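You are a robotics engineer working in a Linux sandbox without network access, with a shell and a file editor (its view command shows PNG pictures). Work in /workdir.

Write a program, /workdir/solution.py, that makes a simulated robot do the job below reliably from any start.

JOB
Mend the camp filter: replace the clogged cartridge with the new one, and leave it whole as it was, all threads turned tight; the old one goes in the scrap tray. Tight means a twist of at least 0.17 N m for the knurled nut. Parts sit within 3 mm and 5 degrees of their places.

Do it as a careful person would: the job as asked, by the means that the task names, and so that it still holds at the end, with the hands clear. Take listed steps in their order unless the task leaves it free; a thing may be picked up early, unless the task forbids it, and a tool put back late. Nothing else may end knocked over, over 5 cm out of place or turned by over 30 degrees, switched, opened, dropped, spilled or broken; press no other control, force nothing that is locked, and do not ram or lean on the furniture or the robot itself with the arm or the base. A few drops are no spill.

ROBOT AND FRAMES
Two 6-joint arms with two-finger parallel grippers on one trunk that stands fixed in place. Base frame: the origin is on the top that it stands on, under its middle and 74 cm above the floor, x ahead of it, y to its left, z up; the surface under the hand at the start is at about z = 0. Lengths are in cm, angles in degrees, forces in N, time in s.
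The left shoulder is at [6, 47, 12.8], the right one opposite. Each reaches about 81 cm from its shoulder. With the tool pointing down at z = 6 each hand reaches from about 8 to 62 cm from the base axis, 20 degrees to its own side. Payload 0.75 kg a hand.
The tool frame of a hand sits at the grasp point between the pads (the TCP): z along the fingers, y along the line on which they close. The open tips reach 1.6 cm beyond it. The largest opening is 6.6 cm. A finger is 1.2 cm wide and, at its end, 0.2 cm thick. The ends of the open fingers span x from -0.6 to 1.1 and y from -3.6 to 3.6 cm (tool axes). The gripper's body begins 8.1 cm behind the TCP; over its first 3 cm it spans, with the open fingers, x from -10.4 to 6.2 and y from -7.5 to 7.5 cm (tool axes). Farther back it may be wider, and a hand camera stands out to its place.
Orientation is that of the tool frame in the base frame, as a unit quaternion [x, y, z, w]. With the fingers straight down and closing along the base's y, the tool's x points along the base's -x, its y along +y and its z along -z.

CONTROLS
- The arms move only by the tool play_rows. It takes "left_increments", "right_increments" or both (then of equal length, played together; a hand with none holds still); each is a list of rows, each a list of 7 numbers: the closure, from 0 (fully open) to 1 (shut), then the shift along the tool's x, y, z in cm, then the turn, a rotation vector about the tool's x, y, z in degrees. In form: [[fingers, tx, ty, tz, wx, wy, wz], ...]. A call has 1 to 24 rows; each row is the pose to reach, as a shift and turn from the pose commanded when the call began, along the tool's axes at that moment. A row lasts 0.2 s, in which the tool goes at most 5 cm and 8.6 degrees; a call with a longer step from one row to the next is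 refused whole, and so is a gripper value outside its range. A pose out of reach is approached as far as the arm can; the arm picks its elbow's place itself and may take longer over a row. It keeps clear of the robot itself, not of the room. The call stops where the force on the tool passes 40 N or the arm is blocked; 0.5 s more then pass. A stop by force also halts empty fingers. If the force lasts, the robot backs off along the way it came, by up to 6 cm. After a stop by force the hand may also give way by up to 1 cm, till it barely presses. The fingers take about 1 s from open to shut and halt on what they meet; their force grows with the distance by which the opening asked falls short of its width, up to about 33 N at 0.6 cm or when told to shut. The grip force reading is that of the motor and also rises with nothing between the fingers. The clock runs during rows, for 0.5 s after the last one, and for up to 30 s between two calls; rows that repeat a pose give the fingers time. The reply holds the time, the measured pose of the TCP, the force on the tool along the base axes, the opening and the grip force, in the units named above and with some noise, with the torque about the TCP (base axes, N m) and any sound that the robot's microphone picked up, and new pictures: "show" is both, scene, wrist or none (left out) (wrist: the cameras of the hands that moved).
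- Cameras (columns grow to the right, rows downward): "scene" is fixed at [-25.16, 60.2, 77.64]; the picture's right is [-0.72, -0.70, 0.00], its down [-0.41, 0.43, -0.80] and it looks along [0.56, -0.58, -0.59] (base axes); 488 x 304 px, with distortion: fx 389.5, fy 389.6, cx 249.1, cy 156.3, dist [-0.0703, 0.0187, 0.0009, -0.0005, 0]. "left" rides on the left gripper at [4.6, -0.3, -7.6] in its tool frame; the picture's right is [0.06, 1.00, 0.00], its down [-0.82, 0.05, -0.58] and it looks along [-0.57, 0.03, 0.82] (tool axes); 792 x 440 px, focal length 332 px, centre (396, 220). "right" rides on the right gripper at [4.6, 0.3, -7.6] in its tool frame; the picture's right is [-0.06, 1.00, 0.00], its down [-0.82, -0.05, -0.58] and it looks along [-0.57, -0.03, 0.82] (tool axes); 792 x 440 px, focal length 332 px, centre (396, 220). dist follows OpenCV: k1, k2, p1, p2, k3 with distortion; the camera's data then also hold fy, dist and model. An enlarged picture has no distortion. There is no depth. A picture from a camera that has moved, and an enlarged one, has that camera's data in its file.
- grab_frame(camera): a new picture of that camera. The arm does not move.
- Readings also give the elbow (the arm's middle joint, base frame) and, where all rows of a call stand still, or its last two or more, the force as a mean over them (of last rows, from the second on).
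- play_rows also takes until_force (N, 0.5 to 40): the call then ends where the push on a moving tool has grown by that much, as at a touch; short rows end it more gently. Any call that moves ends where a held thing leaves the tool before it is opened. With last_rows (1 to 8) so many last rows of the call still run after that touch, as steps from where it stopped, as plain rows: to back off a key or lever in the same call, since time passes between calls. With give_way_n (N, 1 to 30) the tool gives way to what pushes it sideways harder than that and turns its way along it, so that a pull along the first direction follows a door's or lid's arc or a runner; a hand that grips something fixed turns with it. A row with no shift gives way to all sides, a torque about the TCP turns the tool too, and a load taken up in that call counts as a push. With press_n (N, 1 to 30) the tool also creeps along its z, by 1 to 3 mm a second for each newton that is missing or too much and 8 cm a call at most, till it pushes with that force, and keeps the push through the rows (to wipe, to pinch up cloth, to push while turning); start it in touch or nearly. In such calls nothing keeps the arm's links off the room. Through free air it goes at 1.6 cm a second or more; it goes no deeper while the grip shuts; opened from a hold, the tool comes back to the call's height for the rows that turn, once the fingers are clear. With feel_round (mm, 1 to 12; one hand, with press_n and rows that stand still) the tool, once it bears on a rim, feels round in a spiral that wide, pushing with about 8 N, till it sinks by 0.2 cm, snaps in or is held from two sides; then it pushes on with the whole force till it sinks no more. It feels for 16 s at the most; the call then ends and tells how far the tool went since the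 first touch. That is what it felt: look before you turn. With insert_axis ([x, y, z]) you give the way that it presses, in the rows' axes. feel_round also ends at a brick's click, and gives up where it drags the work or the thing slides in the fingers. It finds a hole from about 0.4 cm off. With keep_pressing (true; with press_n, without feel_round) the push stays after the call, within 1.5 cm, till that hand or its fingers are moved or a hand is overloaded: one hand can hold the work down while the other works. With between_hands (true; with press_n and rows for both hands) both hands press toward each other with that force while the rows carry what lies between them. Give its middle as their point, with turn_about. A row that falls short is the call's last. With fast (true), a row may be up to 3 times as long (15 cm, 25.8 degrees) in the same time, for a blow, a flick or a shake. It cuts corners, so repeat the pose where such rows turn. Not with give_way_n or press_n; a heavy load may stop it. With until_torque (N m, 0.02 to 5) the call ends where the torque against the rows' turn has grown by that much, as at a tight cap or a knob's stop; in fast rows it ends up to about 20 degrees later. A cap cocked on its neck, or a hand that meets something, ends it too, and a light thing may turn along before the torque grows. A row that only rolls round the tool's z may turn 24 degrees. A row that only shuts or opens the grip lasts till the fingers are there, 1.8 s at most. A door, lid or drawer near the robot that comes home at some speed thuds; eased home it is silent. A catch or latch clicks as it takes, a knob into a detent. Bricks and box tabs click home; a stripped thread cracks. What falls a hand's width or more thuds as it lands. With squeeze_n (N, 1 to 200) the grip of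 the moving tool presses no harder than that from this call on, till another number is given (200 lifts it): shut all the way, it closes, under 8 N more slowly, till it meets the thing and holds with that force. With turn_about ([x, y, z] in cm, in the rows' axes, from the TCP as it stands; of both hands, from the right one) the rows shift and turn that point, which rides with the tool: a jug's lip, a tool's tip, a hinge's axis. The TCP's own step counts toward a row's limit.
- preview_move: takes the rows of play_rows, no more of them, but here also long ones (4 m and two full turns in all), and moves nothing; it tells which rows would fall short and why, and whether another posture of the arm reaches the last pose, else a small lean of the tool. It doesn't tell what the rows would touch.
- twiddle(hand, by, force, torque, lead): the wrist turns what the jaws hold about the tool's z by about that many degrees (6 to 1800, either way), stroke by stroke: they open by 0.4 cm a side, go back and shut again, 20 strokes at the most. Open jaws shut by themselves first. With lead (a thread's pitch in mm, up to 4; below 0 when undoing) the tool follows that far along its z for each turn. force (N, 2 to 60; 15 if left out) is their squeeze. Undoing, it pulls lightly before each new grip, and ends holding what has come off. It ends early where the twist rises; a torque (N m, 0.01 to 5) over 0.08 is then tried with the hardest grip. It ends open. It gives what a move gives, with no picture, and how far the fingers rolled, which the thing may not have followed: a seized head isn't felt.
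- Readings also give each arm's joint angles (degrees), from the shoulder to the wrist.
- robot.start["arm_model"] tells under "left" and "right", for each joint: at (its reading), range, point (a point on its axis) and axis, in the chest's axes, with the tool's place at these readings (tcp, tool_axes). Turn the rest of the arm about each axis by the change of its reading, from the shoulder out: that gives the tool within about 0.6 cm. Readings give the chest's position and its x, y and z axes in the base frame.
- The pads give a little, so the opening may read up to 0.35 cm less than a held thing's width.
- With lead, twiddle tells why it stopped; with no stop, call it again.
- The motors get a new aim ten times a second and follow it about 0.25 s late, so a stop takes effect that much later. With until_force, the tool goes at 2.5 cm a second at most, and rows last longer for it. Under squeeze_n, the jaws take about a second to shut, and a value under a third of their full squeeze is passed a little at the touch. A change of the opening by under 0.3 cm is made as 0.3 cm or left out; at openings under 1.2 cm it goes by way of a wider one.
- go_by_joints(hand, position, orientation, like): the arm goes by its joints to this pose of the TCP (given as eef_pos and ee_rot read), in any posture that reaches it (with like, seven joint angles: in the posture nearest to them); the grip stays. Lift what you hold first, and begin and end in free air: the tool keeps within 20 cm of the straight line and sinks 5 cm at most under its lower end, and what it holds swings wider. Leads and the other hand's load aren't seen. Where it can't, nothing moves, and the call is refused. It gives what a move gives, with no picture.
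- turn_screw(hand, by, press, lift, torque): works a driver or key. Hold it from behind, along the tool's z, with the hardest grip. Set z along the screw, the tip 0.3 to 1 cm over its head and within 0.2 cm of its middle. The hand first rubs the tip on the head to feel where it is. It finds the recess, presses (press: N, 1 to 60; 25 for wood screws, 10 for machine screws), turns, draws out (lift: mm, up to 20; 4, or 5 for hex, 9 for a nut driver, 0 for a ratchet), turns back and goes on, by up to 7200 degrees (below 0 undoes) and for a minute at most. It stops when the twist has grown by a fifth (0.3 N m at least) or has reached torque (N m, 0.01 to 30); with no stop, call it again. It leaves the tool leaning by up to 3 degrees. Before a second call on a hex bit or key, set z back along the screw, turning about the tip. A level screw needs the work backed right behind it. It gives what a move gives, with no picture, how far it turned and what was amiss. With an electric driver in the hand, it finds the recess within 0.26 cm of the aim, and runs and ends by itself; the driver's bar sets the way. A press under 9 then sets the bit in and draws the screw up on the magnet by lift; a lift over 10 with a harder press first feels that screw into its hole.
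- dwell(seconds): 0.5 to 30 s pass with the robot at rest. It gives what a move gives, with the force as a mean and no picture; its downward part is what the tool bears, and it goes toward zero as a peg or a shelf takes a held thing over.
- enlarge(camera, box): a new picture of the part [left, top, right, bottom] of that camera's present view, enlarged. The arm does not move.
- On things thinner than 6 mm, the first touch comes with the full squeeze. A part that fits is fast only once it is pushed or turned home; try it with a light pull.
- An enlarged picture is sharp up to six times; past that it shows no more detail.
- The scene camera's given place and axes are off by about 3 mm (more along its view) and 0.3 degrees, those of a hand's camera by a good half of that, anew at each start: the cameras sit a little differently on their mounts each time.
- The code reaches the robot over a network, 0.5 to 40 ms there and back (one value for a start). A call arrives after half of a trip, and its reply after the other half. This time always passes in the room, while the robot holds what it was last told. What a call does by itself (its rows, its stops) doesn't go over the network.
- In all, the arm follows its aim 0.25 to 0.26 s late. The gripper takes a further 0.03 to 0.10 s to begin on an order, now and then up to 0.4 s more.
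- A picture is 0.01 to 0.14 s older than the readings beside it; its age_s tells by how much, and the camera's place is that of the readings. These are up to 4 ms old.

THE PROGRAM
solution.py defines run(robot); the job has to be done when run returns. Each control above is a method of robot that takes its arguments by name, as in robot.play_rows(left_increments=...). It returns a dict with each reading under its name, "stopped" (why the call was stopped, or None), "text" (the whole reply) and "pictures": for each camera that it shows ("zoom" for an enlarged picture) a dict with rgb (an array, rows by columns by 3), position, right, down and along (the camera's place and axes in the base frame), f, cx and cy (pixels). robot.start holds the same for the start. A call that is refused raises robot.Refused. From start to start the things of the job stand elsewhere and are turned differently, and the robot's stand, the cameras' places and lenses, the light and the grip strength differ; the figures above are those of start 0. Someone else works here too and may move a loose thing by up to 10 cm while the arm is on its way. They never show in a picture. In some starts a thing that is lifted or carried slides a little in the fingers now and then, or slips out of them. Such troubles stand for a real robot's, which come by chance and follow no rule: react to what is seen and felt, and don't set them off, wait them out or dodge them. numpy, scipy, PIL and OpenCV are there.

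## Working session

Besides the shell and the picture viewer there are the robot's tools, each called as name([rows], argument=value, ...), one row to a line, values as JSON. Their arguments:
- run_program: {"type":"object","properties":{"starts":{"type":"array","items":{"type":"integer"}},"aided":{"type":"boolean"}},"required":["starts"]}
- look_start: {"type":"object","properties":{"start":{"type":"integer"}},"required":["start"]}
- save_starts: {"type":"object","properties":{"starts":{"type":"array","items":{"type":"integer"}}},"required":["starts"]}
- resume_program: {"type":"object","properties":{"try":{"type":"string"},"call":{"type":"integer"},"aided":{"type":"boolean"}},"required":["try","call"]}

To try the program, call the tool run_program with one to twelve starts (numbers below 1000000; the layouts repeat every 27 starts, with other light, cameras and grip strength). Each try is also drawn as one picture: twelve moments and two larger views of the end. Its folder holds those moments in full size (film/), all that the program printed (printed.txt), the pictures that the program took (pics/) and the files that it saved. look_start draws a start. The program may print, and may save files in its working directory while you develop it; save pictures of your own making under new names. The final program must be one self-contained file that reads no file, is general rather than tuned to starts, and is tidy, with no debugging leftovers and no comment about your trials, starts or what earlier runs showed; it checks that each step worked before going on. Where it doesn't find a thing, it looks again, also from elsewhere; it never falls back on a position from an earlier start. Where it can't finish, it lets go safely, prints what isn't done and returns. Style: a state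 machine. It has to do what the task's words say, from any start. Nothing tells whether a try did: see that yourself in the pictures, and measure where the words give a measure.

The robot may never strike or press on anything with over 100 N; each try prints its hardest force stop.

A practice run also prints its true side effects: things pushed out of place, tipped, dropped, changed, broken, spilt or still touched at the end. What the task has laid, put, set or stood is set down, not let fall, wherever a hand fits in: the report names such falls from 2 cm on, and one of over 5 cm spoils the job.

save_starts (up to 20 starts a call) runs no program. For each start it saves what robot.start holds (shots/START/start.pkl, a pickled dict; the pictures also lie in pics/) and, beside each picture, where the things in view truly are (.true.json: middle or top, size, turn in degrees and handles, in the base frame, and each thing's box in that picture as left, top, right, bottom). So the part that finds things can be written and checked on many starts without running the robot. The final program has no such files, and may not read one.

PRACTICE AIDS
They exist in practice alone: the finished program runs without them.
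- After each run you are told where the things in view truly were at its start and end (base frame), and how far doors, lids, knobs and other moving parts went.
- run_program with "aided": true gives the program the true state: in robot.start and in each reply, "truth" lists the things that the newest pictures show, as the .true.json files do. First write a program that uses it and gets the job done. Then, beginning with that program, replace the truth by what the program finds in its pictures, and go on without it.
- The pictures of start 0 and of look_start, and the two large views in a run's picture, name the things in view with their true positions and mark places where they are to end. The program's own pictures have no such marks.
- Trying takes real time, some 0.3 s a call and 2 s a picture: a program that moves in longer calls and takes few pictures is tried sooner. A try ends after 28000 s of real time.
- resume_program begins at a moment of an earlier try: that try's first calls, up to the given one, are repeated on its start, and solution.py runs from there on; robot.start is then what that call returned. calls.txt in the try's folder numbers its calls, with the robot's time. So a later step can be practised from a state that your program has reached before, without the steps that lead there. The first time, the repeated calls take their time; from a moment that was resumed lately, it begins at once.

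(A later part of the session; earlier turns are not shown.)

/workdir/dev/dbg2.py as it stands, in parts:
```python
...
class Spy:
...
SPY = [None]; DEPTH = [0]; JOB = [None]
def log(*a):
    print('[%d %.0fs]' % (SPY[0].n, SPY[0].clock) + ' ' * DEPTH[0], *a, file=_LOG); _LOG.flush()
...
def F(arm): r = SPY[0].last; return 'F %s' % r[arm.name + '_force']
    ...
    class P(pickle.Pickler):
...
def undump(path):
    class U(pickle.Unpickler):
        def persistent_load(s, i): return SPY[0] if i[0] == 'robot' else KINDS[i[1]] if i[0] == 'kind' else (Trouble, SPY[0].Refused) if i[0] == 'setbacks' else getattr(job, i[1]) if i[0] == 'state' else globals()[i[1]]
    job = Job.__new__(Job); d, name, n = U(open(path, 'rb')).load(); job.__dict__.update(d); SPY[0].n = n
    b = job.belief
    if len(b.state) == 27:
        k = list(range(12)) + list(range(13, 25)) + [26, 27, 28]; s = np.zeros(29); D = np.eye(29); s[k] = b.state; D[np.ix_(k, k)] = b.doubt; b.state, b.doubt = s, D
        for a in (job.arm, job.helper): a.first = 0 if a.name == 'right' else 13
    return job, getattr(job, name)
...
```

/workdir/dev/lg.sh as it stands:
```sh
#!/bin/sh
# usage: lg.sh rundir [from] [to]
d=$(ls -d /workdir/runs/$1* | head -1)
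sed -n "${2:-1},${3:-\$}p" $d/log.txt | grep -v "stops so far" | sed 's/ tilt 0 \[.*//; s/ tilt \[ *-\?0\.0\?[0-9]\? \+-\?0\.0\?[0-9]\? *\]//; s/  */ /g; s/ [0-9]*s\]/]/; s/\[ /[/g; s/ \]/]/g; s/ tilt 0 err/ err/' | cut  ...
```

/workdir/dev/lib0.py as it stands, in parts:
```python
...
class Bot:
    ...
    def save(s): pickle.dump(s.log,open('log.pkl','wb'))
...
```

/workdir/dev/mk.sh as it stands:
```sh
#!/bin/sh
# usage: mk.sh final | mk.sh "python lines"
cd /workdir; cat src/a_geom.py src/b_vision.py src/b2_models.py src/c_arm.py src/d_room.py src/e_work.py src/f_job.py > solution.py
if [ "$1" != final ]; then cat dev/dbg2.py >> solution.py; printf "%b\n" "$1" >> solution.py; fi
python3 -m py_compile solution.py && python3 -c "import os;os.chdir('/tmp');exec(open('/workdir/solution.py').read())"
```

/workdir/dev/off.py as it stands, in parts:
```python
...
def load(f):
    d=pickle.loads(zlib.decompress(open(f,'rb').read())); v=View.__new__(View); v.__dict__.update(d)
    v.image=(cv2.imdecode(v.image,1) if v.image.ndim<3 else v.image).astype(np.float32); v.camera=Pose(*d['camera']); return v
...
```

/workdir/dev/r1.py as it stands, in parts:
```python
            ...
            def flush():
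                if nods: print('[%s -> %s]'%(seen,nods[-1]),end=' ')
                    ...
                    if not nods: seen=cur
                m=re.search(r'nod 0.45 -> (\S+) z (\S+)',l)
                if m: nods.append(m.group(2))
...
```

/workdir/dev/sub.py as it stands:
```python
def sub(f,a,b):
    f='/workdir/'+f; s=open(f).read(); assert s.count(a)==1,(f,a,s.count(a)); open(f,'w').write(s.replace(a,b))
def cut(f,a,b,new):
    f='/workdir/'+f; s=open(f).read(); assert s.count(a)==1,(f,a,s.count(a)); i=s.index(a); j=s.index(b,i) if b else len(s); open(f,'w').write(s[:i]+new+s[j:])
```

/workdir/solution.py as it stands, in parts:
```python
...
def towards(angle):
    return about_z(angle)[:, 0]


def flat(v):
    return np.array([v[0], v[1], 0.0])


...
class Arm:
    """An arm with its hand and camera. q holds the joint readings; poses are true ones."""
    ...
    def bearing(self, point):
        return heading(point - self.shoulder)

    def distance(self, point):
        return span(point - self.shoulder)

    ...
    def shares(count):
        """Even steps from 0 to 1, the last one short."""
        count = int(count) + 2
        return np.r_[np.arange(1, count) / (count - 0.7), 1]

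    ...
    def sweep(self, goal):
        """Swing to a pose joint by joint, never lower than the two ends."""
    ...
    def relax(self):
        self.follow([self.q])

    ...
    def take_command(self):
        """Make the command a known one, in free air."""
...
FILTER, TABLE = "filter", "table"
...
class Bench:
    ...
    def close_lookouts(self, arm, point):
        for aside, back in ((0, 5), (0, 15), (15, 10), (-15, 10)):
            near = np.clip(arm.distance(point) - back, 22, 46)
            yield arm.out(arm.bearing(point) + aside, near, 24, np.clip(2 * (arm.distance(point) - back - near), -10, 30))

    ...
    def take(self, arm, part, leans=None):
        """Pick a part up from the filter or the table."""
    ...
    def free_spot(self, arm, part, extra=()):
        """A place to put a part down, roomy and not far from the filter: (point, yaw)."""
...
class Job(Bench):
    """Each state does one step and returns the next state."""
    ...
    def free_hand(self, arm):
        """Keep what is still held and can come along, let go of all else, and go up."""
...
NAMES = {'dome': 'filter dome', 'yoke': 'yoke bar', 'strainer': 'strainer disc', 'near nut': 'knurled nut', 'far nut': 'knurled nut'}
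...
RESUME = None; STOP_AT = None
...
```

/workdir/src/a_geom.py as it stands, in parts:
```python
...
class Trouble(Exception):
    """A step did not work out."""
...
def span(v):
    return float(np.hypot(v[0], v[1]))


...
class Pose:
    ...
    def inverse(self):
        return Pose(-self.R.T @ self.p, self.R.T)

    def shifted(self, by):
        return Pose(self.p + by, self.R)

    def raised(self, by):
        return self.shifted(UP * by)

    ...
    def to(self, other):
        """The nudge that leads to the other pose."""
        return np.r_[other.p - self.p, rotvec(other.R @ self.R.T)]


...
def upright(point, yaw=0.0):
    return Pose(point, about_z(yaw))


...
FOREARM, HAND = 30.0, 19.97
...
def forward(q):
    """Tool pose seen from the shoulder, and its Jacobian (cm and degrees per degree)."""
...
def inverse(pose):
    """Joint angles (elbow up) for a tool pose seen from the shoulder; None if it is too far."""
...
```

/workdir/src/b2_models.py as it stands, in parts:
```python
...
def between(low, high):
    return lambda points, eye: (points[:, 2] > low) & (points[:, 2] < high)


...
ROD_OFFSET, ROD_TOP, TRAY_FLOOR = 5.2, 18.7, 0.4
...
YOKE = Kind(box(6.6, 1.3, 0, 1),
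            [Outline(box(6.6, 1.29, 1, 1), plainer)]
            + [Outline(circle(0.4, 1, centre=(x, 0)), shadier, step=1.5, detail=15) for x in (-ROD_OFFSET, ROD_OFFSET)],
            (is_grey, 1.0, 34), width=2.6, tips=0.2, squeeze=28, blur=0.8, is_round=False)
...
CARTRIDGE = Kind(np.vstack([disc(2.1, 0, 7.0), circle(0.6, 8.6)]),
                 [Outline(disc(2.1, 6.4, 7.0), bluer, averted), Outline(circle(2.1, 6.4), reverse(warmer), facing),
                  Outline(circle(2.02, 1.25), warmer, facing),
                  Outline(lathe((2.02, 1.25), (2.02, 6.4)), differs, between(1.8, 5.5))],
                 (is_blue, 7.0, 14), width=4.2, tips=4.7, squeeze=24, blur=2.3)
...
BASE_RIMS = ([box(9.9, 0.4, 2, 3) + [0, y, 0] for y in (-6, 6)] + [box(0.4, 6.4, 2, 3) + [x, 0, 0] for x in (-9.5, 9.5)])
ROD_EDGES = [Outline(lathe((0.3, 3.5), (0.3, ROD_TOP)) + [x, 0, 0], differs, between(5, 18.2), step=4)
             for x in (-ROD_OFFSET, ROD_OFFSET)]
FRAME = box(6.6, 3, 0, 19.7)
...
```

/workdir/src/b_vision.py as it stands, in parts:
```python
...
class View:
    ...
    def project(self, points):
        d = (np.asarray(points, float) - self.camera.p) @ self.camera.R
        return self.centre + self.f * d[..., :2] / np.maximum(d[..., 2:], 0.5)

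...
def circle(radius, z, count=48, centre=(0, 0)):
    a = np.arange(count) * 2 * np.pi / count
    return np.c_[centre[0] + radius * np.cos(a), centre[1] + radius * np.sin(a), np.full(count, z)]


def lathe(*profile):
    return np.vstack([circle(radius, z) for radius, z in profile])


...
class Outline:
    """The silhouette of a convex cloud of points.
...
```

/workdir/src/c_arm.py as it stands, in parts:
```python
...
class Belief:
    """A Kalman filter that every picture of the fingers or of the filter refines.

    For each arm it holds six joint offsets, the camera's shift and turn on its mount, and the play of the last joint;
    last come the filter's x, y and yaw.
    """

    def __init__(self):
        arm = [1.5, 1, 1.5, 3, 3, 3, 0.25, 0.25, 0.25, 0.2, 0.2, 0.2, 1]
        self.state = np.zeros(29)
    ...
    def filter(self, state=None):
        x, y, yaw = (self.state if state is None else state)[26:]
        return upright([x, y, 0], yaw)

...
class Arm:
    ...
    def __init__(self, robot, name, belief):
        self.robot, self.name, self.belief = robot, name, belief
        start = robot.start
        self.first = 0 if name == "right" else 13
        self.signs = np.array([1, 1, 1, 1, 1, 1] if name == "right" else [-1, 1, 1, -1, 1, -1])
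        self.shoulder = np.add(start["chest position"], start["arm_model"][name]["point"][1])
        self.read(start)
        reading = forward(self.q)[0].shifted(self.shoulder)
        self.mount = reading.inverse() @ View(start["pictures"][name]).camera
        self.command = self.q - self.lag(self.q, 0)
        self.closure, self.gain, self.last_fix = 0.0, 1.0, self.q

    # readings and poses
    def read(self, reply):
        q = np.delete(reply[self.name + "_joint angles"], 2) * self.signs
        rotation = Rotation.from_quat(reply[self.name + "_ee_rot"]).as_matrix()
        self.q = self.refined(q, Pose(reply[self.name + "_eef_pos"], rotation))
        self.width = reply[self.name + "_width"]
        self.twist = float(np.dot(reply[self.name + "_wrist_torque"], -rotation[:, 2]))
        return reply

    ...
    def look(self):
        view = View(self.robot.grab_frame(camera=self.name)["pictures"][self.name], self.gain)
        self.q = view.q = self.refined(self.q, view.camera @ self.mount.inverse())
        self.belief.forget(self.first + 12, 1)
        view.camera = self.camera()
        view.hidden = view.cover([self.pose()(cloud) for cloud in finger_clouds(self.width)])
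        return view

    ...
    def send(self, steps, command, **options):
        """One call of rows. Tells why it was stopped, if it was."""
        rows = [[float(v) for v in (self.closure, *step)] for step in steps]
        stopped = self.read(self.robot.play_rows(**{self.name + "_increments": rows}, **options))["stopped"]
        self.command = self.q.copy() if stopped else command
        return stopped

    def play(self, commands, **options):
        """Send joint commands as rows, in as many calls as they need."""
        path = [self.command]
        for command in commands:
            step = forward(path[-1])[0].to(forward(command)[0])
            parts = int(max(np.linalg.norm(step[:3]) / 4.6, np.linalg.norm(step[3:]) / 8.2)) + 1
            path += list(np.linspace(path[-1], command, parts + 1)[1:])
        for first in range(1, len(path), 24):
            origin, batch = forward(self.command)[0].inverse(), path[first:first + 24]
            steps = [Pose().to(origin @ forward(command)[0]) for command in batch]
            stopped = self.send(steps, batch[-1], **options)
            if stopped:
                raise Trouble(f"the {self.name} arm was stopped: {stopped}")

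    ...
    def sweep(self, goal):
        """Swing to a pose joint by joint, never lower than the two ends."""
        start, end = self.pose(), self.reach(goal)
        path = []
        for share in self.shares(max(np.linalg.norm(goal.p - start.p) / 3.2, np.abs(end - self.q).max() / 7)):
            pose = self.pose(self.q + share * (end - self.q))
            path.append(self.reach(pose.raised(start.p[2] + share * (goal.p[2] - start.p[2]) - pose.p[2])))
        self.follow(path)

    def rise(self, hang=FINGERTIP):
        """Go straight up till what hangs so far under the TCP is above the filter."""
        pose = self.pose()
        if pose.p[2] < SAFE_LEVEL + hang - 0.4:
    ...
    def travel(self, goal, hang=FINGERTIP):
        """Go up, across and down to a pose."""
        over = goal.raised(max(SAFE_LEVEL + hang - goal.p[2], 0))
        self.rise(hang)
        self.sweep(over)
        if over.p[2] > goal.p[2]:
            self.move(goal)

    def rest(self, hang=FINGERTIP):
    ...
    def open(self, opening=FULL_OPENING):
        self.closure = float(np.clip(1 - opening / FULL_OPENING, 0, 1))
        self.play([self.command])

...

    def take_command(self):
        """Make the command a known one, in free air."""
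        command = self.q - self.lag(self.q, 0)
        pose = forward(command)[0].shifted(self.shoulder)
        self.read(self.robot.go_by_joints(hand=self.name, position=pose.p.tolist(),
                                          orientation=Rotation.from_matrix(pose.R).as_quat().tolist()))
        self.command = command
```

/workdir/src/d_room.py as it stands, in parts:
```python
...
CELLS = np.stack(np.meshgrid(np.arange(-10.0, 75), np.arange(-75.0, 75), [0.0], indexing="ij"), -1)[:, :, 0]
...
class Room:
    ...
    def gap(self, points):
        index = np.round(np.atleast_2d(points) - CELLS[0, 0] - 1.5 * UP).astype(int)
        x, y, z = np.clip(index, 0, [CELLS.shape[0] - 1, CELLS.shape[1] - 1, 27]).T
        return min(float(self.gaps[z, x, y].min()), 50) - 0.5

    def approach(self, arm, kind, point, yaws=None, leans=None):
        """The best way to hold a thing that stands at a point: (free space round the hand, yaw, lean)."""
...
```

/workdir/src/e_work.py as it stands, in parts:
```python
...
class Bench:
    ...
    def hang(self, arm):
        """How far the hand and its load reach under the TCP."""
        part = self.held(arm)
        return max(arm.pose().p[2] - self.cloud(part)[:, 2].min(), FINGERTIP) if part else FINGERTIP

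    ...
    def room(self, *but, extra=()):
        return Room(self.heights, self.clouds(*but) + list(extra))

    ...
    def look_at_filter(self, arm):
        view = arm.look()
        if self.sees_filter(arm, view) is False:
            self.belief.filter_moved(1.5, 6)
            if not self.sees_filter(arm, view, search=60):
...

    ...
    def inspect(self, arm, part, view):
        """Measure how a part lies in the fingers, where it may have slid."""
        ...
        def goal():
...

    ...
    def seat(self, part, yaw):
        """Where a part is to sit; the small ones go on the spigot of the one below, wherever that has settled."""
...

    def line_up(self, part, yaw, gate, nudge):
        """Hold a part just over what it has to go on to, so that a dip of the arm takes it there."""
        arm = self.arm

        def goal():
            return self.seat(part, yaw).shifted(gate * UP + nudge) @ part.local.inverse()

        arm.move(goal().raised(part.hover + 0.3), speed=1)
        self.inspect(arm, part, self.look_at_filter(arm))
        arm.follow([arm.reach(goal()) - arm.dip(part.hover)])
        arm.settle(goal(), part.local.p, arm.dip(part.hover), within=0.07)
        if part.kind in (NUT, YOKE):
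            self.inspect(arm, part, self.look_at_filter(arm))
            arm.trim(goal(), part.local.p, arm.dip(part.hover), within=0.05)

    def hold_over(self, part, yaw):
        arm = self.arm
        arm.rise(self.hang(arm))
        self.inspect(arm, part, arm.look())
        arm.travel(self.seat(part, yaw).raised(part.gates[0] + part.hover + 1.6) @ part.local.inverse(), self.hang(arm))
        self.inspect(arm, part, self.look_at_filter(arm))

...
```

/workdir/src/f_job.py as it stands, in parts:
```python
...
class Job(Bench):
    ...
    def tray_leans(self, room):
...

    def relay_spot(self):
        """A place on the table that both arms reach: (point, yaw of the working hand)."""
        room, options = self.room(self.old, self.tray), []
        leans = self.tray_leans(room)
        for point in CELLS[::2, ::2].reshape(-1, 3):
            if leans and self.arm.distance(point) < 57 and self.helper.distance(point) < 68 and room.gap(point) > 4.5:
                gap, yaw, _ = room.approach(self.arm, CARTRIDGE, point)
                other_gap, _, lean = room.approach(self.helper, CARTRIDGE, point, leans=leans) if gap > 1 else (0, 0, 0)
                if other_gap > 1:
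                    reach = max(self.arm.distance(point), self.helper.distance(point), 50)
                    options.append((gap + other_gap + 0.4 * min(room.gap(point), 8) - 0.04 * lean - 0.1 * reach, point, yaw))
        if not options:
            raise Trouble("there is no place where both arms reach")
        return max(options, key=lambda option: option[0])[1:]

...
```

View /workdir/runs/033_start17/film.png

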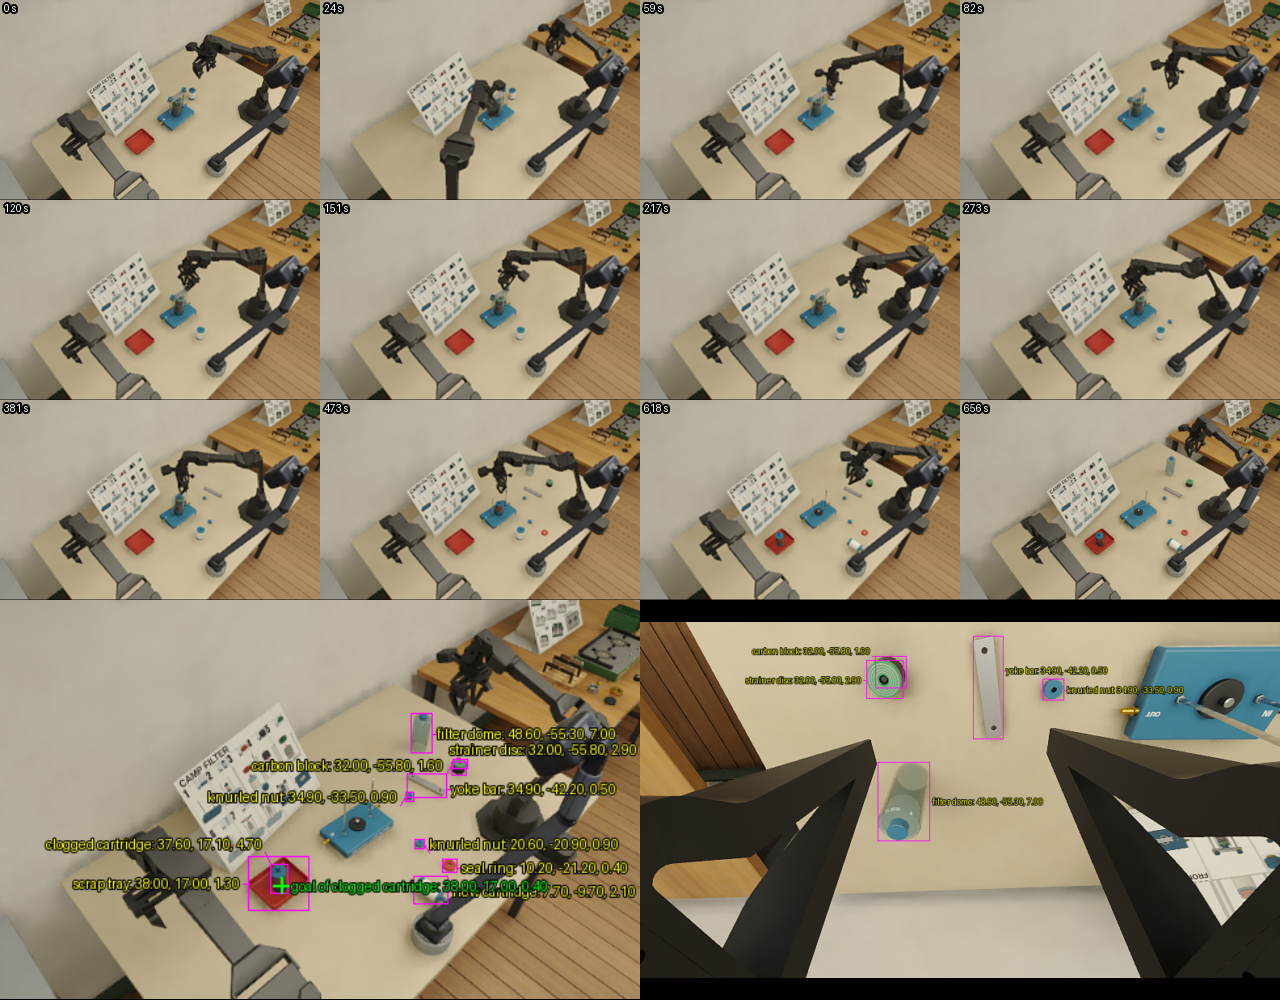

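```bash
cd /workdir && cat > dev/yk.sh <<'EOF'
n=$(grep -n "fit yoke" runs/$1/log.txt | head -1 | cut -d: -f1); m=$(grep -n "STATE start_nuts" runs/$1/log.txt | head -1 | cut -d: -f1); dev/lg.sh $1 $n $m | python3 -c "
import sys,re
out='';last='';fe=''
for l in sys.stdin:
    l=l.strip()
    if 'nod' in l:
        if last and 'nod 0.45' in l: out+=' |'+last+' F'+fe+'|'; last=''
        out+=' '+re.search(r'z (\S+)',l).group(1)
    elif 'line_up' in l: out+='\n'+l.split(']')[0]+l.split('1.30')[1]
    elif 'sees yoke' in l: last=re.sub(r' true \[[^\]]*\]','',re.sub(r'.*True','',l))
    elif 'filter r' in l: fe=l.split('err')[1]
print(out)
"
EOF
sh dev/yk.sh 033_start12; sh dev/yk.sh 033_start24
```

```text
[560 [0. 0. 0.] | 230/0.99 [0.48 0.02 1.71] tilt [-0.51 -0.04] err [0.98 0.06 -0.12] yaw err -0.4 F [1.05 0.08] -1.3| 20.67 20.08 19.75 19.64 19.98 19.69 19.65 20.19 19.61 20.75
[586 [0. 0. 0.] | 238/0.98 [0.42 0.02 1.7] tilt [-0.61 -0.57] tilt 1 err [1. 0.03 -0.07] yaw err -0.4 F [1.08 -0.01] -0.3| 20.82 20.32 20.28 20.86 20.27 20.26 20.65 20.28 20.24 21.16
[614 [-0. -0.13 0.] 20.51 20.95 20.67 | 241/0.98 [0.35 0.01 1.73] tilt [-0.34 0.08] err [1. 0.12 -0.11] yaw err -1.3 F [1.06 -0.01] -0.3| 21.08 20.39 20.22 20.21 20.47 20.23 20.21 20.66 20.23 20.18 21.10
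[645 [0. 0.13 0.] | 253/1.00 [0.35 0.02 1.7] tilt [-0.78 -0.43] tilt 1 err [1.01 0.01 -0.09] yaw err -0.6 F [1.07 -0.02] -0.4| 20.49 20.22 20.19 21.10 20.22 20.18 20.82 20.25 20.17 21.68
[670 [0.13 0. 0.] 20.51 21.04 20.38 20.81 | 253/0.98 [0.35 0.02 1.7] tilt [0.19 0.55] err [1. 0.01 -0.06] yaw err -0.1 F [1.06 -0.02] -0.1| 22.98 22.42 21.59 20.92 20.34 20.11 20.10 20.65 20.15 20.10 20.46 20.08 20.75
[706 [-0.13 0. 0.] | 256/0.96 [0.34 0.02 1.67] tilt [-0.44 -0.32] tilt 1 err [1.03 0.07 -0.12] yaw err -0.4 F [1.04 -0.03] -0.2| 20.07 19.75 19.23 18.75 18.45 18.45

[551 [0. 0. 0.] | 226/0.99 [0.44 -0.07 1.76] tilt [-0.28 -0.5] tilt 1 err [0.64 0.1 -0.1] yaw err 0.0 F [0.51 0.07] 0.3| 20.47 20.35 20.88 20.35 20.95 20.37 21.35
[576 [0. 0. 0.] 20.94 | 220/0.96 [0.48 -0.07 1.75] tilt [-0.8 -1.11] tilt 2 err [0.56 0.14 -0.11] yaw err 0.4 F [0.52 0.07] 0.3| 20.46 20.32 20.32 20.76 20.34 20.60 20.32 21.20
[600 [-0. -0.13 0.] | 224/0.97 [0.51 -0.07 1.74] tilt [-0.38 -0.55] tilt 1 err [0.55 0.11 -0.13] yaw err 0.4 F [0.54 0.07] 0.3| 20.33 20.33 20.79 20.34 20.58 20.32 21.01
[625 [0. 0.13 0.] | 227/0.99 [0.54 -0.07 1.72] tilt [-0.25 -0.53] err [0.53 0.01 -0.12] yaw err 0.1 F [0.5 0.07] 0.3| 20.25 19.81 19.62 19.60 20.08 18.87 18.59 18.59
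```

```bash
cd /workdir && cat dev/off.py; ls runs/033_start24/v05[2-5]*.pkl runs/033_start24/v04[89]*.pkl | xargs -n1 basename | tr '\n' ' '
```

```text
import pickle,zlib,glob,sys,os
import numpy as np
for f in ['/workdir/src/a_geom.py','/workdir/src/b_vision.py','/workdir/src/b2_models.py','/workdir/src/c_arm.py','/workdir/src/d_room.py','/workdir/src/e_work.py','/workdir/src/f_job.py']: exec(open(f).read())
np.set_printoptions(precision=2, suppress=True, linewidth=220)
from PIL import Image
def load(f):
    d=pickle.loads(zlib.decompress(open(f,'rb').read())); v=View.__new__(View); v.__dict__.update(d)
    v.image=(cv2.imdecode(v.image,1) if v.image.ndim<3 else v.image).astype(np.float32); v.camera=Pose(*d['camera']); return v
def sheet(ims,cols,out='/workdir/pics/m.png'):
    h=max(i.shape[0] for i in ims); w=max(i.shape[1] for i in ims); rows=(len(ims)+cols-1)//cols
    W=np.zeros((h*rows,w*cols,3),np.uint8)
    for k,i in enumerate(ims): W[k//cols*h:k//cols*h+i.shape[0],k%cols*w:k%cols*w+i.shape[1]]=i
    Image.fromarray(W).save(out)
def ortho(v,origin,ex,ey,xr,yr,px=25,gamma=1.0,grid=1):
    xs=np.arange(xr[0],xr[1],1/px); ys=np.arange(yr[1],yr[0],-1/px)
    P=origin+xs[None,:,None]*ex+ys[:,None,None]*ey
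    im=np.nan_to_num(v.colours(v.project(P))); im=(255*(im/255)**gamma).astype(np.uint8).copy()
    ov=im.copy()
    for x in np.arange(np.ceil(xr[0]),xr[1],grid):
        c=int(round((x-xr[0])*px)); cv2.line(ov,(c,0),(c,len(ys)),(255,0,0) if x%5==0 else (255,255,0),1)
    for y in np.arange(np.ceil(yr[0]),yr[1],grid):
        c=int(round((yr[1]-y)*px)); cv2.line(ov,(0,c),(len(xs),c),(255,0,0) if y%5==0 else (255,255,0),1)
    return cv2.addWeighted(im,.7,ov,.3,0)
def draw(v,edges,pose,s=None,blockers=()):
    im=np.clip(v.image,0,255).astype(np.uint8).copy(); k=2
    im=cv2.resize(im,None,fx=k,fy=k,interpolation=cv2.INTER_CUBIC)
    for e,P,px,n in traced(v,edges,pose,v.cover(blockers)):
        for p in px: cv2.circle(im,tuple(np.round((p+.5)*k-.5).astype(int)),0,(255,255,0),-1)
    if s is not None:
        for p in s.pixels: cv2.circle(im,tuple(np.round((p+.5)*k-.5).astype(int)),1,(255,0,255),-1)
    return im
def crop(im,v,P,m=25,size=420):
    px=v.project(P)*2; lo=np.maximum(px.min(0)-m,0).astype(int); hi=np.minimum(px.max(0)+m,im.shape[1::-1]).astype(int)
    c=im[lo[1]:hi[1],lo[0]:hi[0]]; s=size/max(c.shape[:2]); return cv2.resize(c,None,fx=s,fy=s,interpolation=cv2.INTER_AREA)
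KINDS = dict(NUT=NUT, YOKE=YOKE, DOME=DOME, STRAINER=STRAINER, BLOCK=BLOCK, TOPPED_BLOCK=TOPPED_BLOCK, RING=RING, CARTRIDGE=CARTRIDGE, TRAY=TRAY)
def undump(path):
    class U(pickle.Unpickler):
        def persistent_load(s, i): return None if i[0] in ('robot','setbacks','state') else KINDS[i[1]] if i[0] == 'kind' else globals()[i[1]]
    d, name, n = U(open(path, 'rb')).load(); job = Job.__new__(Job); job.__dict__.update(d); return job
def chart_image(j,k=5,hands=()):
    H=j.heights; im=np.zeros(H.shape+(3,),np.uint8); im[H==0]=(200,190,160); im[H==.5]=(90,90,90); im[H>1]=(255,255,255)
    im=cv2.resize(im,None,fx=k,fy=k,interpolation=cv2.INTER_NEAREST)
    def poly(c,col): cv2.polylines(im,[cv2.convexHull(np.round(((c-CELLS[0,0])[:,1::-1]+.5)*k).astype(np.int32))],True,col,1)
    for c in j.clouds(): poly(c,(0,0,255))
    for c in hands: poly(c,(255,0,0))
    return np.ascontiguousarray(im[::-1,::-1])
v0480_r.pkl v0487_r.pkl v0490_r.pkl v0493_r.pkl v0497_r.pkl v0522_r.pkl v0529_r.pkl v0532_r.pkl v0535_r.pkl v0539_r.pkl v0541_r.pkl v0546_r.pkl v0548_r.pkl v0551_r.pkl v0553_r.pkl v0555_r.pkl 
```

```bash
cd /workdir && cat > dev/t18.py <<'EOF'
exec(open('/workdir/dev/off.py').read())
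def vl(run,n): return load(glob.glob('runs/%s/v%04d_*.pkl'%(run,int(n)))[0])
ims=[]
for run,n in (('033_start24',551),('033_start24',529),('033_start24',487)):
    v=vl(run,n); F=upright([*v.filter[:2],0],v.filter[2])
    im=np.clip(v.image,0,255).astype(np.uint8)
    ims.append(cv2.resize(im,(540,300),interpolation=cv2.INTER_AREA))
    for s in (-1,1):
        c=v.project(F([s*5.2,0,18.7])); big=cv2.getRectSubPix(im,(50,50),tuple(float(x) for x in c)); big=cv2.resize(big,None,fx=6,fy=6,interpolation=cv2.INTER_CUBIC)
        for p in v.project(F(circle(0.3,18.7,24,(s*5.2,0)))): cv2.circle(big,tuple(np.round((p-c+25)*6).astype(int)),1,(255,0,255),-1)
        ims.append(big)
W=np.vstack([np.hstack(ims[k:k+3]) for k in (0,3,6)]); Image.fromarray(W).save('pics/m.png')
EOF
python3 dev/t18.py
```

```text
(no output)
```

View /workdir/pics/m.png

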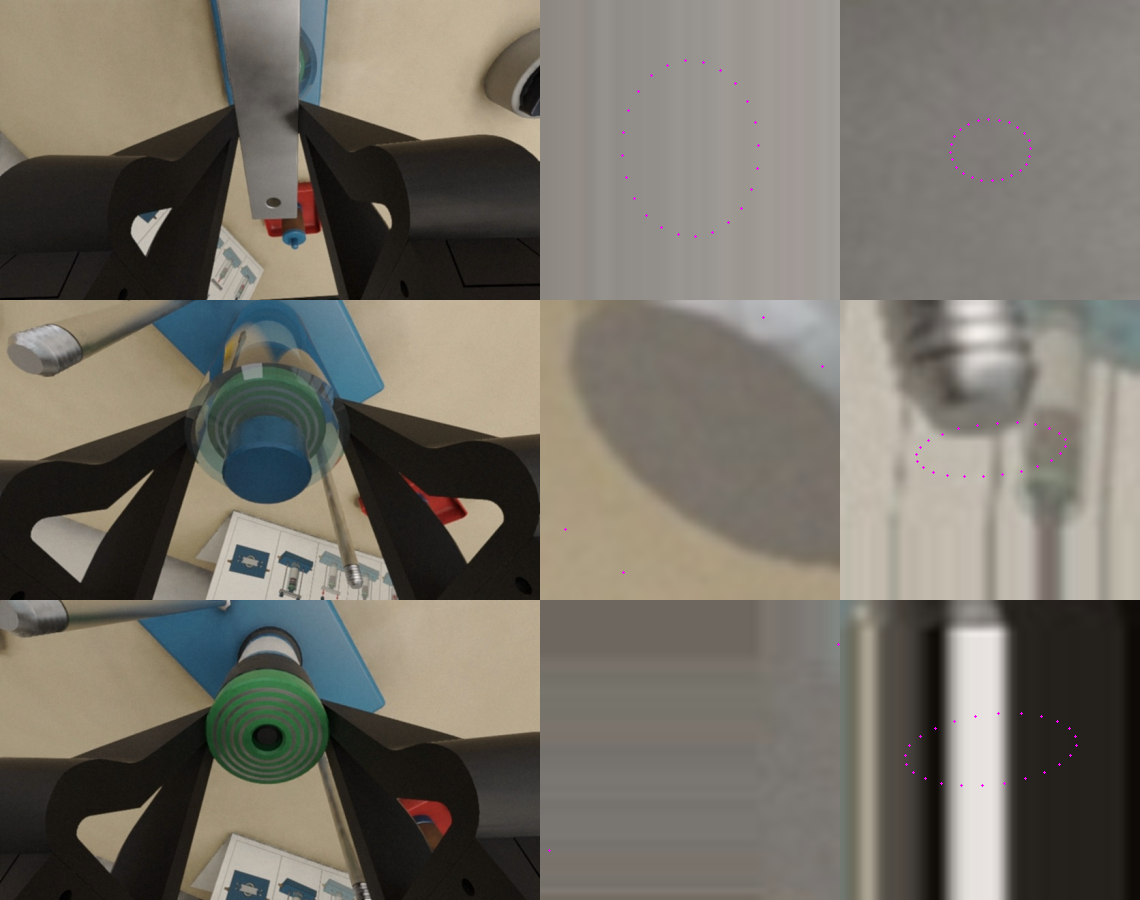

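```bash
cd /workdir && cat >> dev/dbg2.py <<'EOF'
_FOL = open('follow.txt', 'w'); _follow = Arm.follow
def follow(arm, path):
    path = np.array([arm.q] + list(path)); _follow(arm, path[1:])
    who = traceback.extract_stack(limit=2)[0].name
    print(json.dumps([SPY[0].n, arm.name, who, arm.closure] + [np.round(x, 3).tolist() for x in (path[0], path[-2], path[-1], arm.command, arm.q)]), file=_FOL); _FOL.flush()
Arm.follow = follow
EOF
cat > dev/x4.py <<'EOF'

def run(robot):
    SPY[0] = Spy(robot); job = JOB[0] = Job(SPY[0]); arm = job.arm
    arm.take_command(); rng = np.random.default_rng(1)
    for out, z, lean in ((24, 22, 0), (32, 22, 0), (42, 22, 0), (50, 21, 0), (45, 12, 0), (28, 12, 0), (35, 22, 40)):
        arm.sweep(arm.out(-15, out, z, lean))
        for w in ((1, 1), (-1, -1), (1, -1), (-1, 1)):
            d = np.array([w[0], w[0], w[1], w[1], w[0], w[1]]) * 2.0
            arm.follow([arm.q + d * s for s in arm.shares(2)])
            arm.relax()
    print('calls', SPY[0].n)
EOF
dev/mk.sh "KEEP=False" && cat dev/x4.py >> solution.py
```

```text
(no output)
```

run_program(starts=[12,13,25])

```text
start 12: the program ran to its end; ended at 73 s after 64 calls; force stops 0; side effects: none; picture: runs/034_start12/film.png
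truly, at the start (base frame, cm): new cartridge middle [37.7, -22.7, 4.3], turned 168.0 degrees; carbon block middle [37.0, -5.0, 13.2], turned -90.0 degrees; strainer disc middle [37.0, -5.0, 14.5], turned -90.0 degrees; filter dome middle [37.0, -5.0, 10.0], turned -90.0 degrees; yoke bar middle [37.0, -5.0, 17.5], turned -90.0 degrees; knurled nut middle [37.0, 0.2, 18.8], turned -90.0 degrees; knurled nut middle [37.0, -10.2, 18.8], turned -90.0 degrees; clogged cartridge middle [37.0, -5.0, 8.1], turned -90.0 degrees; scrap top [38.0, 22.0, 0.4], turned -90.0 degrees; filter base middle [37.0, -5.0, 9.4], turned -90.0 degrees; scrap tray middle [38.0, 22.0, 1.3], turned -90.0 degrees
truly, at the end (base frame, cm): new cartridge middle [37.7, -22.7, 4.3], turned 168.0 degrees; carbon block middle [37.0, -5.0, 13.2], turned -90.0 degrees; strainer disc middle [37.0, -5.0, 14.5], turned -90.0 degrees; filter dome middle [37.0, -5.0, 10.0], turned -90.0 degrees; yoke bar middle [37.0, -5.0, 17.5], turned -90.0 degrees; knurled nut middle [37.0, 0.2, 18.8], turned -90.0 degrees; clogged cartridge middle [37.0, -5.0, 8.1], turned -90.0 degrees; scrap top [38.0, 22.0, 0.4], turned -90.0 degrees; filter base middle [37.0, -5.0, 9.4], turned -90.0 degrees; scrap tray middle [38.0, 22.0, 1.3], turned -90.0 degrees
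calls 64

start 13: the program ran to its end; ended at 74 s after 64 calls; force stops 0; side effects: none; picture: runs/034_start13/film.png
truly, at the start (base frame, cm): new cartridge middle [43.2, -30.3, 4.3], turned 156.0 degrees; seal ring middle [37.0, -5.0, 11.2], turned -90.0 degrees; carbon block middle [37.0, -5.0, 13.2], turned -90.0 degrees; strainer disc middle [37.0, -5.0, 14.5], turned -90.0 degrees; filter dome middle [37.0, -5.0, 10.0], turned -90.0 degrees; yoke bar middle [37.0, -5.0, 17.5], turned -90.0 degrees; knurled nut middle [37.0, 0.2, 18.8], turned -90.0 degrees; knurled nut middle [37.0, -10.2, 18.8], turned -90.0 degrees; clogged cartridge middle [37.0, -5.0, 8.1], turned -90.0 degrees; scrap top [38.0, 22.0, 0.4], turned -90.0 degrees; filter base middle [37.0, -5.0, 9.4], turned -90.0 degrees; scrap tray middle [38.0, 22.0, 1.3], turned -90.0 degrees; filter leaflet middle [56.3, 9.8, 13.3], turned -94.0 degrees
truly, at the end (base frame, cm): new cartridge middle [43.2, -30.3, 4.3], turned 156.0 degrees; seal ring middle [37.0, -5.0, 11.2], turned -90.0 degrees; carbon block middle [37.0, -5.0, 13.2], turned -90.0 degrees; strainer disc middle [37.0, -5.0, 14.5], turned -90.0 degrees; filter dome middle [37.0, -5.0, 10.0], turned -90.0 degrees; yoke bar middle [37.0, -5.0, 17.5], turned -90.0 degrees; knurled nut middle [37.0, 0.2, 18.8], turned -90.0 degrees; knurled nut middle [37.0, -10.2, 18.8], turned -90.0 degrees; clogged cartridge middle [37.0, -5.0, 8.1], turned -90.0 degrees; scrap top [38.0, 22.0, 0.4], turned -90.0 degrees; filter base middle [37.0, -5.0, 9.4], turned -90.0 degrees; scrap tray middle [38.0, 22.0, 1.3], turned -90.0 degrees; filter leaflet middle [56.3, 9.8, 13.3], turned -94.0 degrees
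calls 64

start 25: the program ran to its end; ended at 71 s after 64 calls; force stops 0; side effects: none; picture: runs/034_start25/film.png
truly, at the start (base frame, cm): new cartridge middle [32.1, -14.6, 4.3], turned 177.0 degrees; carbon block middle [27.0, 5.0, 13.2], turned -90.0 degrees; strainer disc middle [27.0, 5.0, 14.5], turned -90.0 degrees; filter dome middle [27.0, 5.0, 10.0], turned -90.0 degrees; yoke bar middle [27.0, 5.0, 17.5], turned -90.0 degrees; knurled nut middle [27.0, 10.2, 18.8], turned -90.0 degrees; knurled nut middle [27.0, -0.2, 18.8], turned -90.0 degrees; clogged cartridge middle [27.0, 5.0, 8.1], turned -90.0 degrees; scrap top [28.0, 32.0, 0.4], turned -90.0 degrees; filter base middle [27.0, 5.0, 9.4], turned -90.0 degrees; scrap tray middle [28.0, 32.0, 1.3], turned -90.0 degrees; filter leaflet middle [53.3, 34.8, 13.3], turned -106.0 degrees
truly, at the end (base frame, cm): new cartridge middle [32.1, -14.6, 4.3], turned 177.0 degrees; carbon block middle [27.0, 5.0, 13.2], turned -90.0 degrees; strainer disc middle [27.0, 5.0, 14.5], turned -90.0 degrees; filter dome middle [27.0, 5.0, 10.0], turned -90.0 degrees; yoke bar middle [27.0, 5.0, 17.5], turned -90.0 degrees; knurled nut middle [27.0, 10.2, 18.8], turned -90.0 degrees; knurled nut middle [27.0, -0.2, 18.8], turned -90.0 degrees; clogged cartridge middle [27.0, 5.0, 8.1], turned -90.0 degrees; scrap top [28.0, 32.0, 0.4], turned -90.0 degrees; filter base middle [27.0, 5.0, 9.4], turned -90.0 degrees; scrap tray middle [28.0, 32.0, 1.3], turned -90.0 degrees; filter leaflet middle [53.3, 34.8, 13.3], turned -106.0 degrees
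calls 64
```

```bash
cd /workdir && cat > dev/t19.py <<'EOF'
exec(open('/workdir/dev/off.py').read())
import json
for run in sys.argv[1:]:
    R=[json.loads(l) for l in open('runs/%s/follow.txt'%run)]; print(run)
    for k in range(0,len(R),9):
        g=R[k+1:k+9]; q=np.array(g[0][6]); P=forward(q)[0]; out=span(P.p-HAND*P.axis)
        lag=np.array([np.array(r[8])-r[7] for r in g[::2]]); way=np.sign([np.array(r[6])-r[4] for r in g[::2]])
        sag=lag.mean(0); fr=-(lag*way).mean(0)
        rel=np.array([np.array(r[8])-r[4] for r in g[1::2]])
        print('out %.0f'%out,'sag-model',sag-Arm.lag(q,0),'fric-model',fr-(Arm.lag(q,0)-Arm.lag(q,1)),'relax',np.abs(rel).max(0)[1:3])
EOF
python3 dev/t19.py 034_start12 034_start13 034_start25
```

```text
034_start12
out 25 sag-model [ 0.02 -0.06 -0.16 -0.02  0.07  0.07] fric-model [ 0.03 -0.07  0.08 -0.09 -0.01 -0.12] relax [0.03 0.04]
out 33 sag-model [-0.03 -0.15 -0.01 -0.06  0.07  0.  ] fric-model [ 0.04  0.08  0.01 -0.13  0.01  0.07] relax [0.08 0.08]
out 43 sag-model [-0.05 -0.13  0.08  0.06 -0.04 -0.03] fric-model [ 0.03 -0.05  0.05 -0.12 -0.07 -0.08] relax [0.02 0.06]
out 51 sag-model [-0.03 -0.07  0.1   0.01 -0.05  0.01] fric-model [ 0.    0.07  0.05 -0.04  0.16 -0.02] relax [0.22 0.29]
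out 45 sag-model [-0.06 -0.16  0.14 -0.07  0.01 -0.1 ] fric-model [ 0.1  -0.01  0.13 -0.12  0.07  0.07] relax [0.19 0.19]
out 28 sag-model [-0.01 -0.18 -0.02 -0.07  0.11 -0.05] fric-model [-0.05 -0.07  0.1  -0.26 -0.08  0.09] relax [0.04 0.04]
out 23 sag-model [ 0.1  -0.11  0.06 -0.12  0.11  0.05] fric-model [-0.09 -0.01  0.13  0.07 -0.02 -0.46] relax [0.02 0.05]
034_start13
out 25 sag-model [-0.1  -0.15 -0.09  0.1   0.04 -0.06] fric-model [ 0.   -0.12  0.06 -0.22 -0.04  0.03] relax [0.12 0.08]
out 33 sag-model [-0.   -0.26  0.02 -0.    0.03  0.02] fric-model [ 0.06 -0.06 -0.09 -0.09 -0.06  0.08] relax [0.05 0.09]
out 43 sag-model [-0.15 -0.08 -0.01  0.12  0.01 -0.08] fric-model [-0.01 -0.11 -0.04 -0.02 -0.05 -0.06] relax [0.02 0.1 ]
out 51 sag-model [-0.09 -0.11 -0.18  0.12  0.06 -0.02] fric-model [-0.04 -0.1  -0.25 -0.06 -0.08 -0.07] relax [0.18 0.26]
out 45 sag-model [-0.02 -0.   -0.07  0.06  0.06 -0.06] fric-model [-0.05 -0.03 -0.01 -0.16  0.08  0.14] relax [0.15 0.16]
out 28 sag-model [ 0.03 -0.18 -0.02 -0.03  0.1   0.06] fric-model [-0.02 -0.06 -0.04 -0.12  0.03  0.05] relax [0.04 0.06]
out 23 sag-model [-0.18 -0.18 -0.01  0.22  0.28 -0.27] fric-model [-0.06  0.02 -0.02 -0.01  0.1  -0.19] relax [0.04 0.06]
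034_start25
out 25 sag-model [ 0.05 -0.13 -0.02  0.    0.05  0.14] fric-model [-0.   -0.02 -0.05 -0.1  -0.01  0.05] relax [0.05 0.06]
out 33 sag-model [ 0.08 -0.2   0.06  0.01 -0.02  0.05] fric-model [-0.01 -0.02 -0.05 -0.1   0.05  0.07] relax [0.11 0.03]
out 43 sag-model [-0.02 -0.13  0.12  0.02 -0.08 -0.06] fric-model [-0.   -0.01 -0.01 -0.07  0.02  0.03] relax [0.04 0.04]
out 51 sag-model [ 0.05  0.02 -0.06 -0.01 -0.01 -0.03] fric-model [ 0.05 -0.04 -0.1   0.01 -0.08  0.  ] relax [0.14 0.23]
out 45 sag-model [ 0.14 -0.04  0.11 -0.05 -0.14  0.06] fric-model [-0.04  0.01 -0.16 -0.07 -0.04 -0.  ] relax [0.07 0.06]
out 28 sag-model [ 0.17 -0.16  0.08 -0.06 -0.14  0.05] fric-model [ 0.    0.07 -0.13 -0.07  0.03 -0.11] relax [0.06 0.07]
out 23 sag-model [ 0.16 -0.17  0.16 -0.2   0.06  0.21] fric-model [ 0.03  0.16 -0.1   0.04  0.18 -0.21] relax [0.06 0.1 ]
```

```bash
cd /workdir && cat > /tmp/ed4.py <<'EOF'
import sys; sys.path.insert(0,'/workdir/dev')
from sub import *
sub('src/c_arm.py','''        self.closure, self.gain, self.last_fix = 0.0, 1.0, self.q
''','''        self.closure, self.gain, self.last_fix, self.relative_calls = 0.0, 1.0, self.q, 0
''')
sub('src/c_arm.py','''        self.command = self.q.copy() if stopped else command
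''','''        self.command = self.q.copy() if stopped else command
        self.relative_calls += 1
''')
sub('src/c_arm.py','''        for command in commands:
            step = forward(path[-1])[0].to(forward(command)[0])
            parts = int(max(np.linalg.norm(step[:3]) / 4.6, np.linalg.norm(step[3:]) / 8.2)) + 1
            path += list(np.linspace(path[-1], command, parts + 1)[1:])
''','''        for command in commands:
            step = (command - path[-1]) @ np.stack([forward(path[-1])[1].T, forward(command)[1].T])
            parts = int(max(np.linalg.norm(step[:, :3], axis=1).max() / 4.5, np.linalg.norm(step[:, 3:], axis=1).max() / 8))
            path += list(np.linspace(path[-1], command, parts + 2)[1:])
''')
sub('src/c_arm.py','''        self.follow(path)

    def rise''','''        self.follow(path)
        if np.linalg.norm(self.pose().p - goal.p) > 3:
            raise Trouble(f"the {self.name} arm did not get to {np.round(goal.p)}")

    def rise''')
sub('src/c_arm.py','''        self.rise(hang)
        self.sweep(over)
''','''        self.rise(hang)
        if self.relative_calls > 20:
            self.take_command()
        self.sweep(over)
''')
cut('src/c_arm.py','''    def take_command(self):''',None,'''    def take_command(self):
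        """Make the command a known one, in free air: over many relative rows it creeps."""
        command = self.q - self.lag(self.q, 0)
        pose = forward(command)[0].shifted(self.shoulder)
        self.read(self.robot.go_by_joints(hand=self.name, position=pose.p.tolist(),
                                          orientation=Rotation.from_matrix(pose.R).as_quat().tolist(),
                                          like=np.insert(command * self.signs, 2, 0).tolist()))
        self.command, self.relative_calls = command, 0
''')
sub('src/b2_models.py','''ROD_EDGES = [Outline(lathe((0.3, 3.5), (0.3, ROD_TOP)) + [x, 0, 0], differs, between(5, 18.2), step=4)
             for x in (-ROD_OFFSET, ROD_OFFSET)]''','''ROD = lathe((0.3, 3.5), (0.3, ROD_TOP - 0.15), (0.19, ROD_TOP))
ROD_EDGES = [edge.shifted([x, 0, 0]) for x in (-ROD_OFFSET, ROD_OFFSET) for edge in (
    Outline(ROD, differs, between(5, 18.2), step=4), Outline(ROD, differs, between(18.5, 19), step=1.5, detail=15))]''')
sub('src/e_work.py','''        arm.travel(self.seat(part, yaw).raised(part.gates[0] + part.hover + 1.6) @ part.local.inverse(), self.hang(arm))
''','''        over = self.seat(part, yaw).raised(part.gates[0] + part.hover + 1.6) @ part.local.inverse()
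        for aside in (-3.5, 3.5) if part.kind is YOKE else ():
            arm.travel(over.shifted(aside * over.R[:, 1]), self.hang(arm))
            self.look_at_filter(arm)
        arm.travel(over, self.hang(arm))
''')
sub('src/e_work.py','''        arm = self.arm
        arm.rise(self.hang(arm))
        self.inspect(arm, part, arm.look())
        over''','''        """Bring a held part over its place. The yoke would hide the rods, so they are seen past its sides first."""
        arm = self.arm
        arm.rise(self.hang(arm))
        self.inspect(arm, part, arm.look())
        over''')
sub('src/f_job.py','for point in CELLS[::2, ::2].reshape(-1, 3):','for point in CELLS[22::2, ::2].reshape(-1, 3):')
sub('dev/dbg2.py','''    b = job.belief
''','''    b = job.belief
    for a in (job.arm, job.helper): a.__dict__.setdefault('relative_calls', 99)
''')
EOF
python3 /tmp/ed4.py
cat > dev/t20.py <<'EOF'
exec(open('/workdir/dev/off.py').read())
import time
for run in sorted(glob.glob('runs/03[03]_*')):
    f=sorted(glob.glob(run+'/s*_take_out_old.pk'))
    if not f: continue
    j=undump(f[0]); t=time.time()
    try: p,yaw=j.relay_spot(); room=j.room(j.old,j.tray); r=(p[:2],'gap',room.gap(p),room.approach(j.helper,CARTRIDGE,p,leans=j.tray_leans(room)))
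    except Trouble as e: r=e
    print(run[5:],j.belief.filter().p[:2],r,'%.1fs'%(time.time()-t))
EOF
python3 dev/t20.py | sed 's/np.float64//g; s/\(\.[0-9]\)[0-9]*/\1/g; s/array//'
```

```text
030_start0 [ 22.7 -10.5] (([16.,  9.]), 'gap', 7.5, (3.5, (-75.2), 15)) 0.1s
030_start1 [21.9  -9.7] (([16.,  9.]), 'gap', 6.5, (3.5, (-75.2), 30)) 0.1s
030_start14 [ 36.8 -15.1] (([16.,  5.]), 'gap', 9.0, (3.5, (-11.6), 0)) 0.1s
030_start16 [ 27.1 -14.6] (([16.,  5.]), 'gap', 8.8, (3.5, (-11.6), 0)) 0.2s
030_start18 [27.9 -6.4] (([16.,  9.]), 'gap', 7.0, (3.5, (-75.2), 15)) 0.1s
030_start2 [33.5 -9.1] (([20.,  5.]), 'gap', 7.8, (3.5, (-71.5), 0)) 0.1s
030_start20 [ 37.3 -11.4] (([16.,  3.]), 'gap', 9.5, (3.5, (-12.1), 0)) 0.1s
030_start22 [32.4 -8.6] (([18., -1.]), 'gap', 8.5, (3.5, (-75.9), 0)) 0.2s
030_start3 [26.5 -5.8] (([16.,  9.]), 'gap', 5.2, (3.5, (-95.2), 15)) 0.1s
030_start5 [ 36.8 -11.4] (([16.,  3.]), 'gap', 9.5, (3.5, (-12.1), 0)) 0.1s
030_start6 [ 37.7 -12.4] (([16.,  3.]), 'gap', 9.5, (3.5, (-12.1), 0)) 0.1s
030_start9 [21.7 -4.7] (([40., -5.]), 'gap', 11.5, (3.5, (-36.8), 15)) 0.1s
033_start10 [ 37.5 -12.2 ] (([16.,  3.]), 'gap', 9.5, (3.5, (-12.1), 0)) 0.1s
033_start11 [22.3 -4.9] (([12.,  9.]), 'gap', 4.8, (3.5, (-81.0), 42)) 0.1s
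033_start12 [ 37.7 -12.4] (([22.,  3.]), 'gap', 7.8, (3.5, (-70.0), 0)) 0.1s
033_start13 [ 37.7 -11.9] (([16.,  3.]), 'gap', 9.5, (3.5, (-12.1), 0)) 0.1s
033_start15 [33.4 -9.2] (([20.,  5.]), 'gap', 8.0, (3.5, (-71.5), 0)) 0.1s
033_start17 [ 37.4 -12.4] (([16.,  3.]), 'gap', 9.5, (3.5, (-12.2), 0)) 0.1s
033_start19 [ 37.8  -11.9] (([16.,  3.]), 'gap', 9.5, (3.5, (-12.1), 0)) 0.1s
033_start23 [26.7 -5.8] (([42., -3.]), 'gap', 8.5, (3.5, (-54.2), 15)) 0.1s
033_start24 [32.7 -9.1] (([18.,  3.]), 'gap', 9.5, (3.5, (-74.7), 0)) 0.1s
033_start25 [28.2 -6.5] (([16.,  9.]), 'gap', 7.4, (3.5, (-75.2), 15)) 0.1s
033_start7 [32.5 -8.9] (([18., -1.]), 'gap', 8.5, (3.5, (-75.9), 0)) 0.2s
033_start8 [31.1 -9.7] (([16.,  1.]), 'gap', 8.5, (3.5, (12.2), 0)) 0.1s
```

```bash
cd /workdir && ls runs/033_start8/*put_together* | head -1; cat > dev/x5.py <<'EOF'

def true_now(name):
    SPY[0].grab_frame(camera='scene'); return SPY[0].truth.get(name, [])
def experiment(job):
    arm = job.arm
    for part in [job.nuts[0], job.nuts[1], job.stack[0], job.yoke, job.stack[1], job.new, job.stack[2]]:
        try:
            job.take(arm, part)
            point, yaw = job.free_spot(arm, part); goal = upright(point, yaw).raised(21) @ part.local.inverse()
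            arm.travel(goal.shifted(towards(yaw + 90) * 2), job.hang(arm))
            arm.closure = 0.0
            try: arm.sweep(goal)
            except Trouble: pass
            arm.take_command(); SPY[0].dwell(seconds=3)
            part.on, part.local = TABLE, upright(point, yaw)
            for name in [NAMES.get(part.name, part.name)] + ['strainer disc'] * (part is job.stack[1]):
                T = true_now(name)
                if not T: log('RESULT', name, 'not in the scene picture'); t = dict(centre=point)
                else: t = min(T, key=lambda t: span(t['centre'] - point)); log('RESULT', name, 'dropped at', point, {k: v for k, v in t.items() if k != 'box'})
                c = np.array(t['centre']); part.local = upright(flat(c))
                for pose in list(job.close_lookouts(arm, c))[:2] + [arm.out(arm.bearing(c), max(arm.distance(c) - 3, 18), c[2] + 9)]:
                    if span(c - job.belief.filter().p) < 17 and pose.p[2] < 20: continue
                    arm.travel(pose); arm.look(); log('RESULT view', SPY[0].n)
        except Trouble as e: log('RESULT trouble', e); job.free_hand(arm)
def run(robot):
    SPY[0] = Spy(robot); job, state = undump('/workdir/runs/' + RESUME); JOB[0] = job
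    try: experiment(job)
    except Exception: log(traceback.format_exc())
EOF
f=$(ls runs/033_start8/*put_together* | head -1); dev/mk.sh "RESUME='${f#runs/}'" && cat dev/x5.py >> solution.py
```

```text
runs/033_start8/s0356_put_together.pk
```

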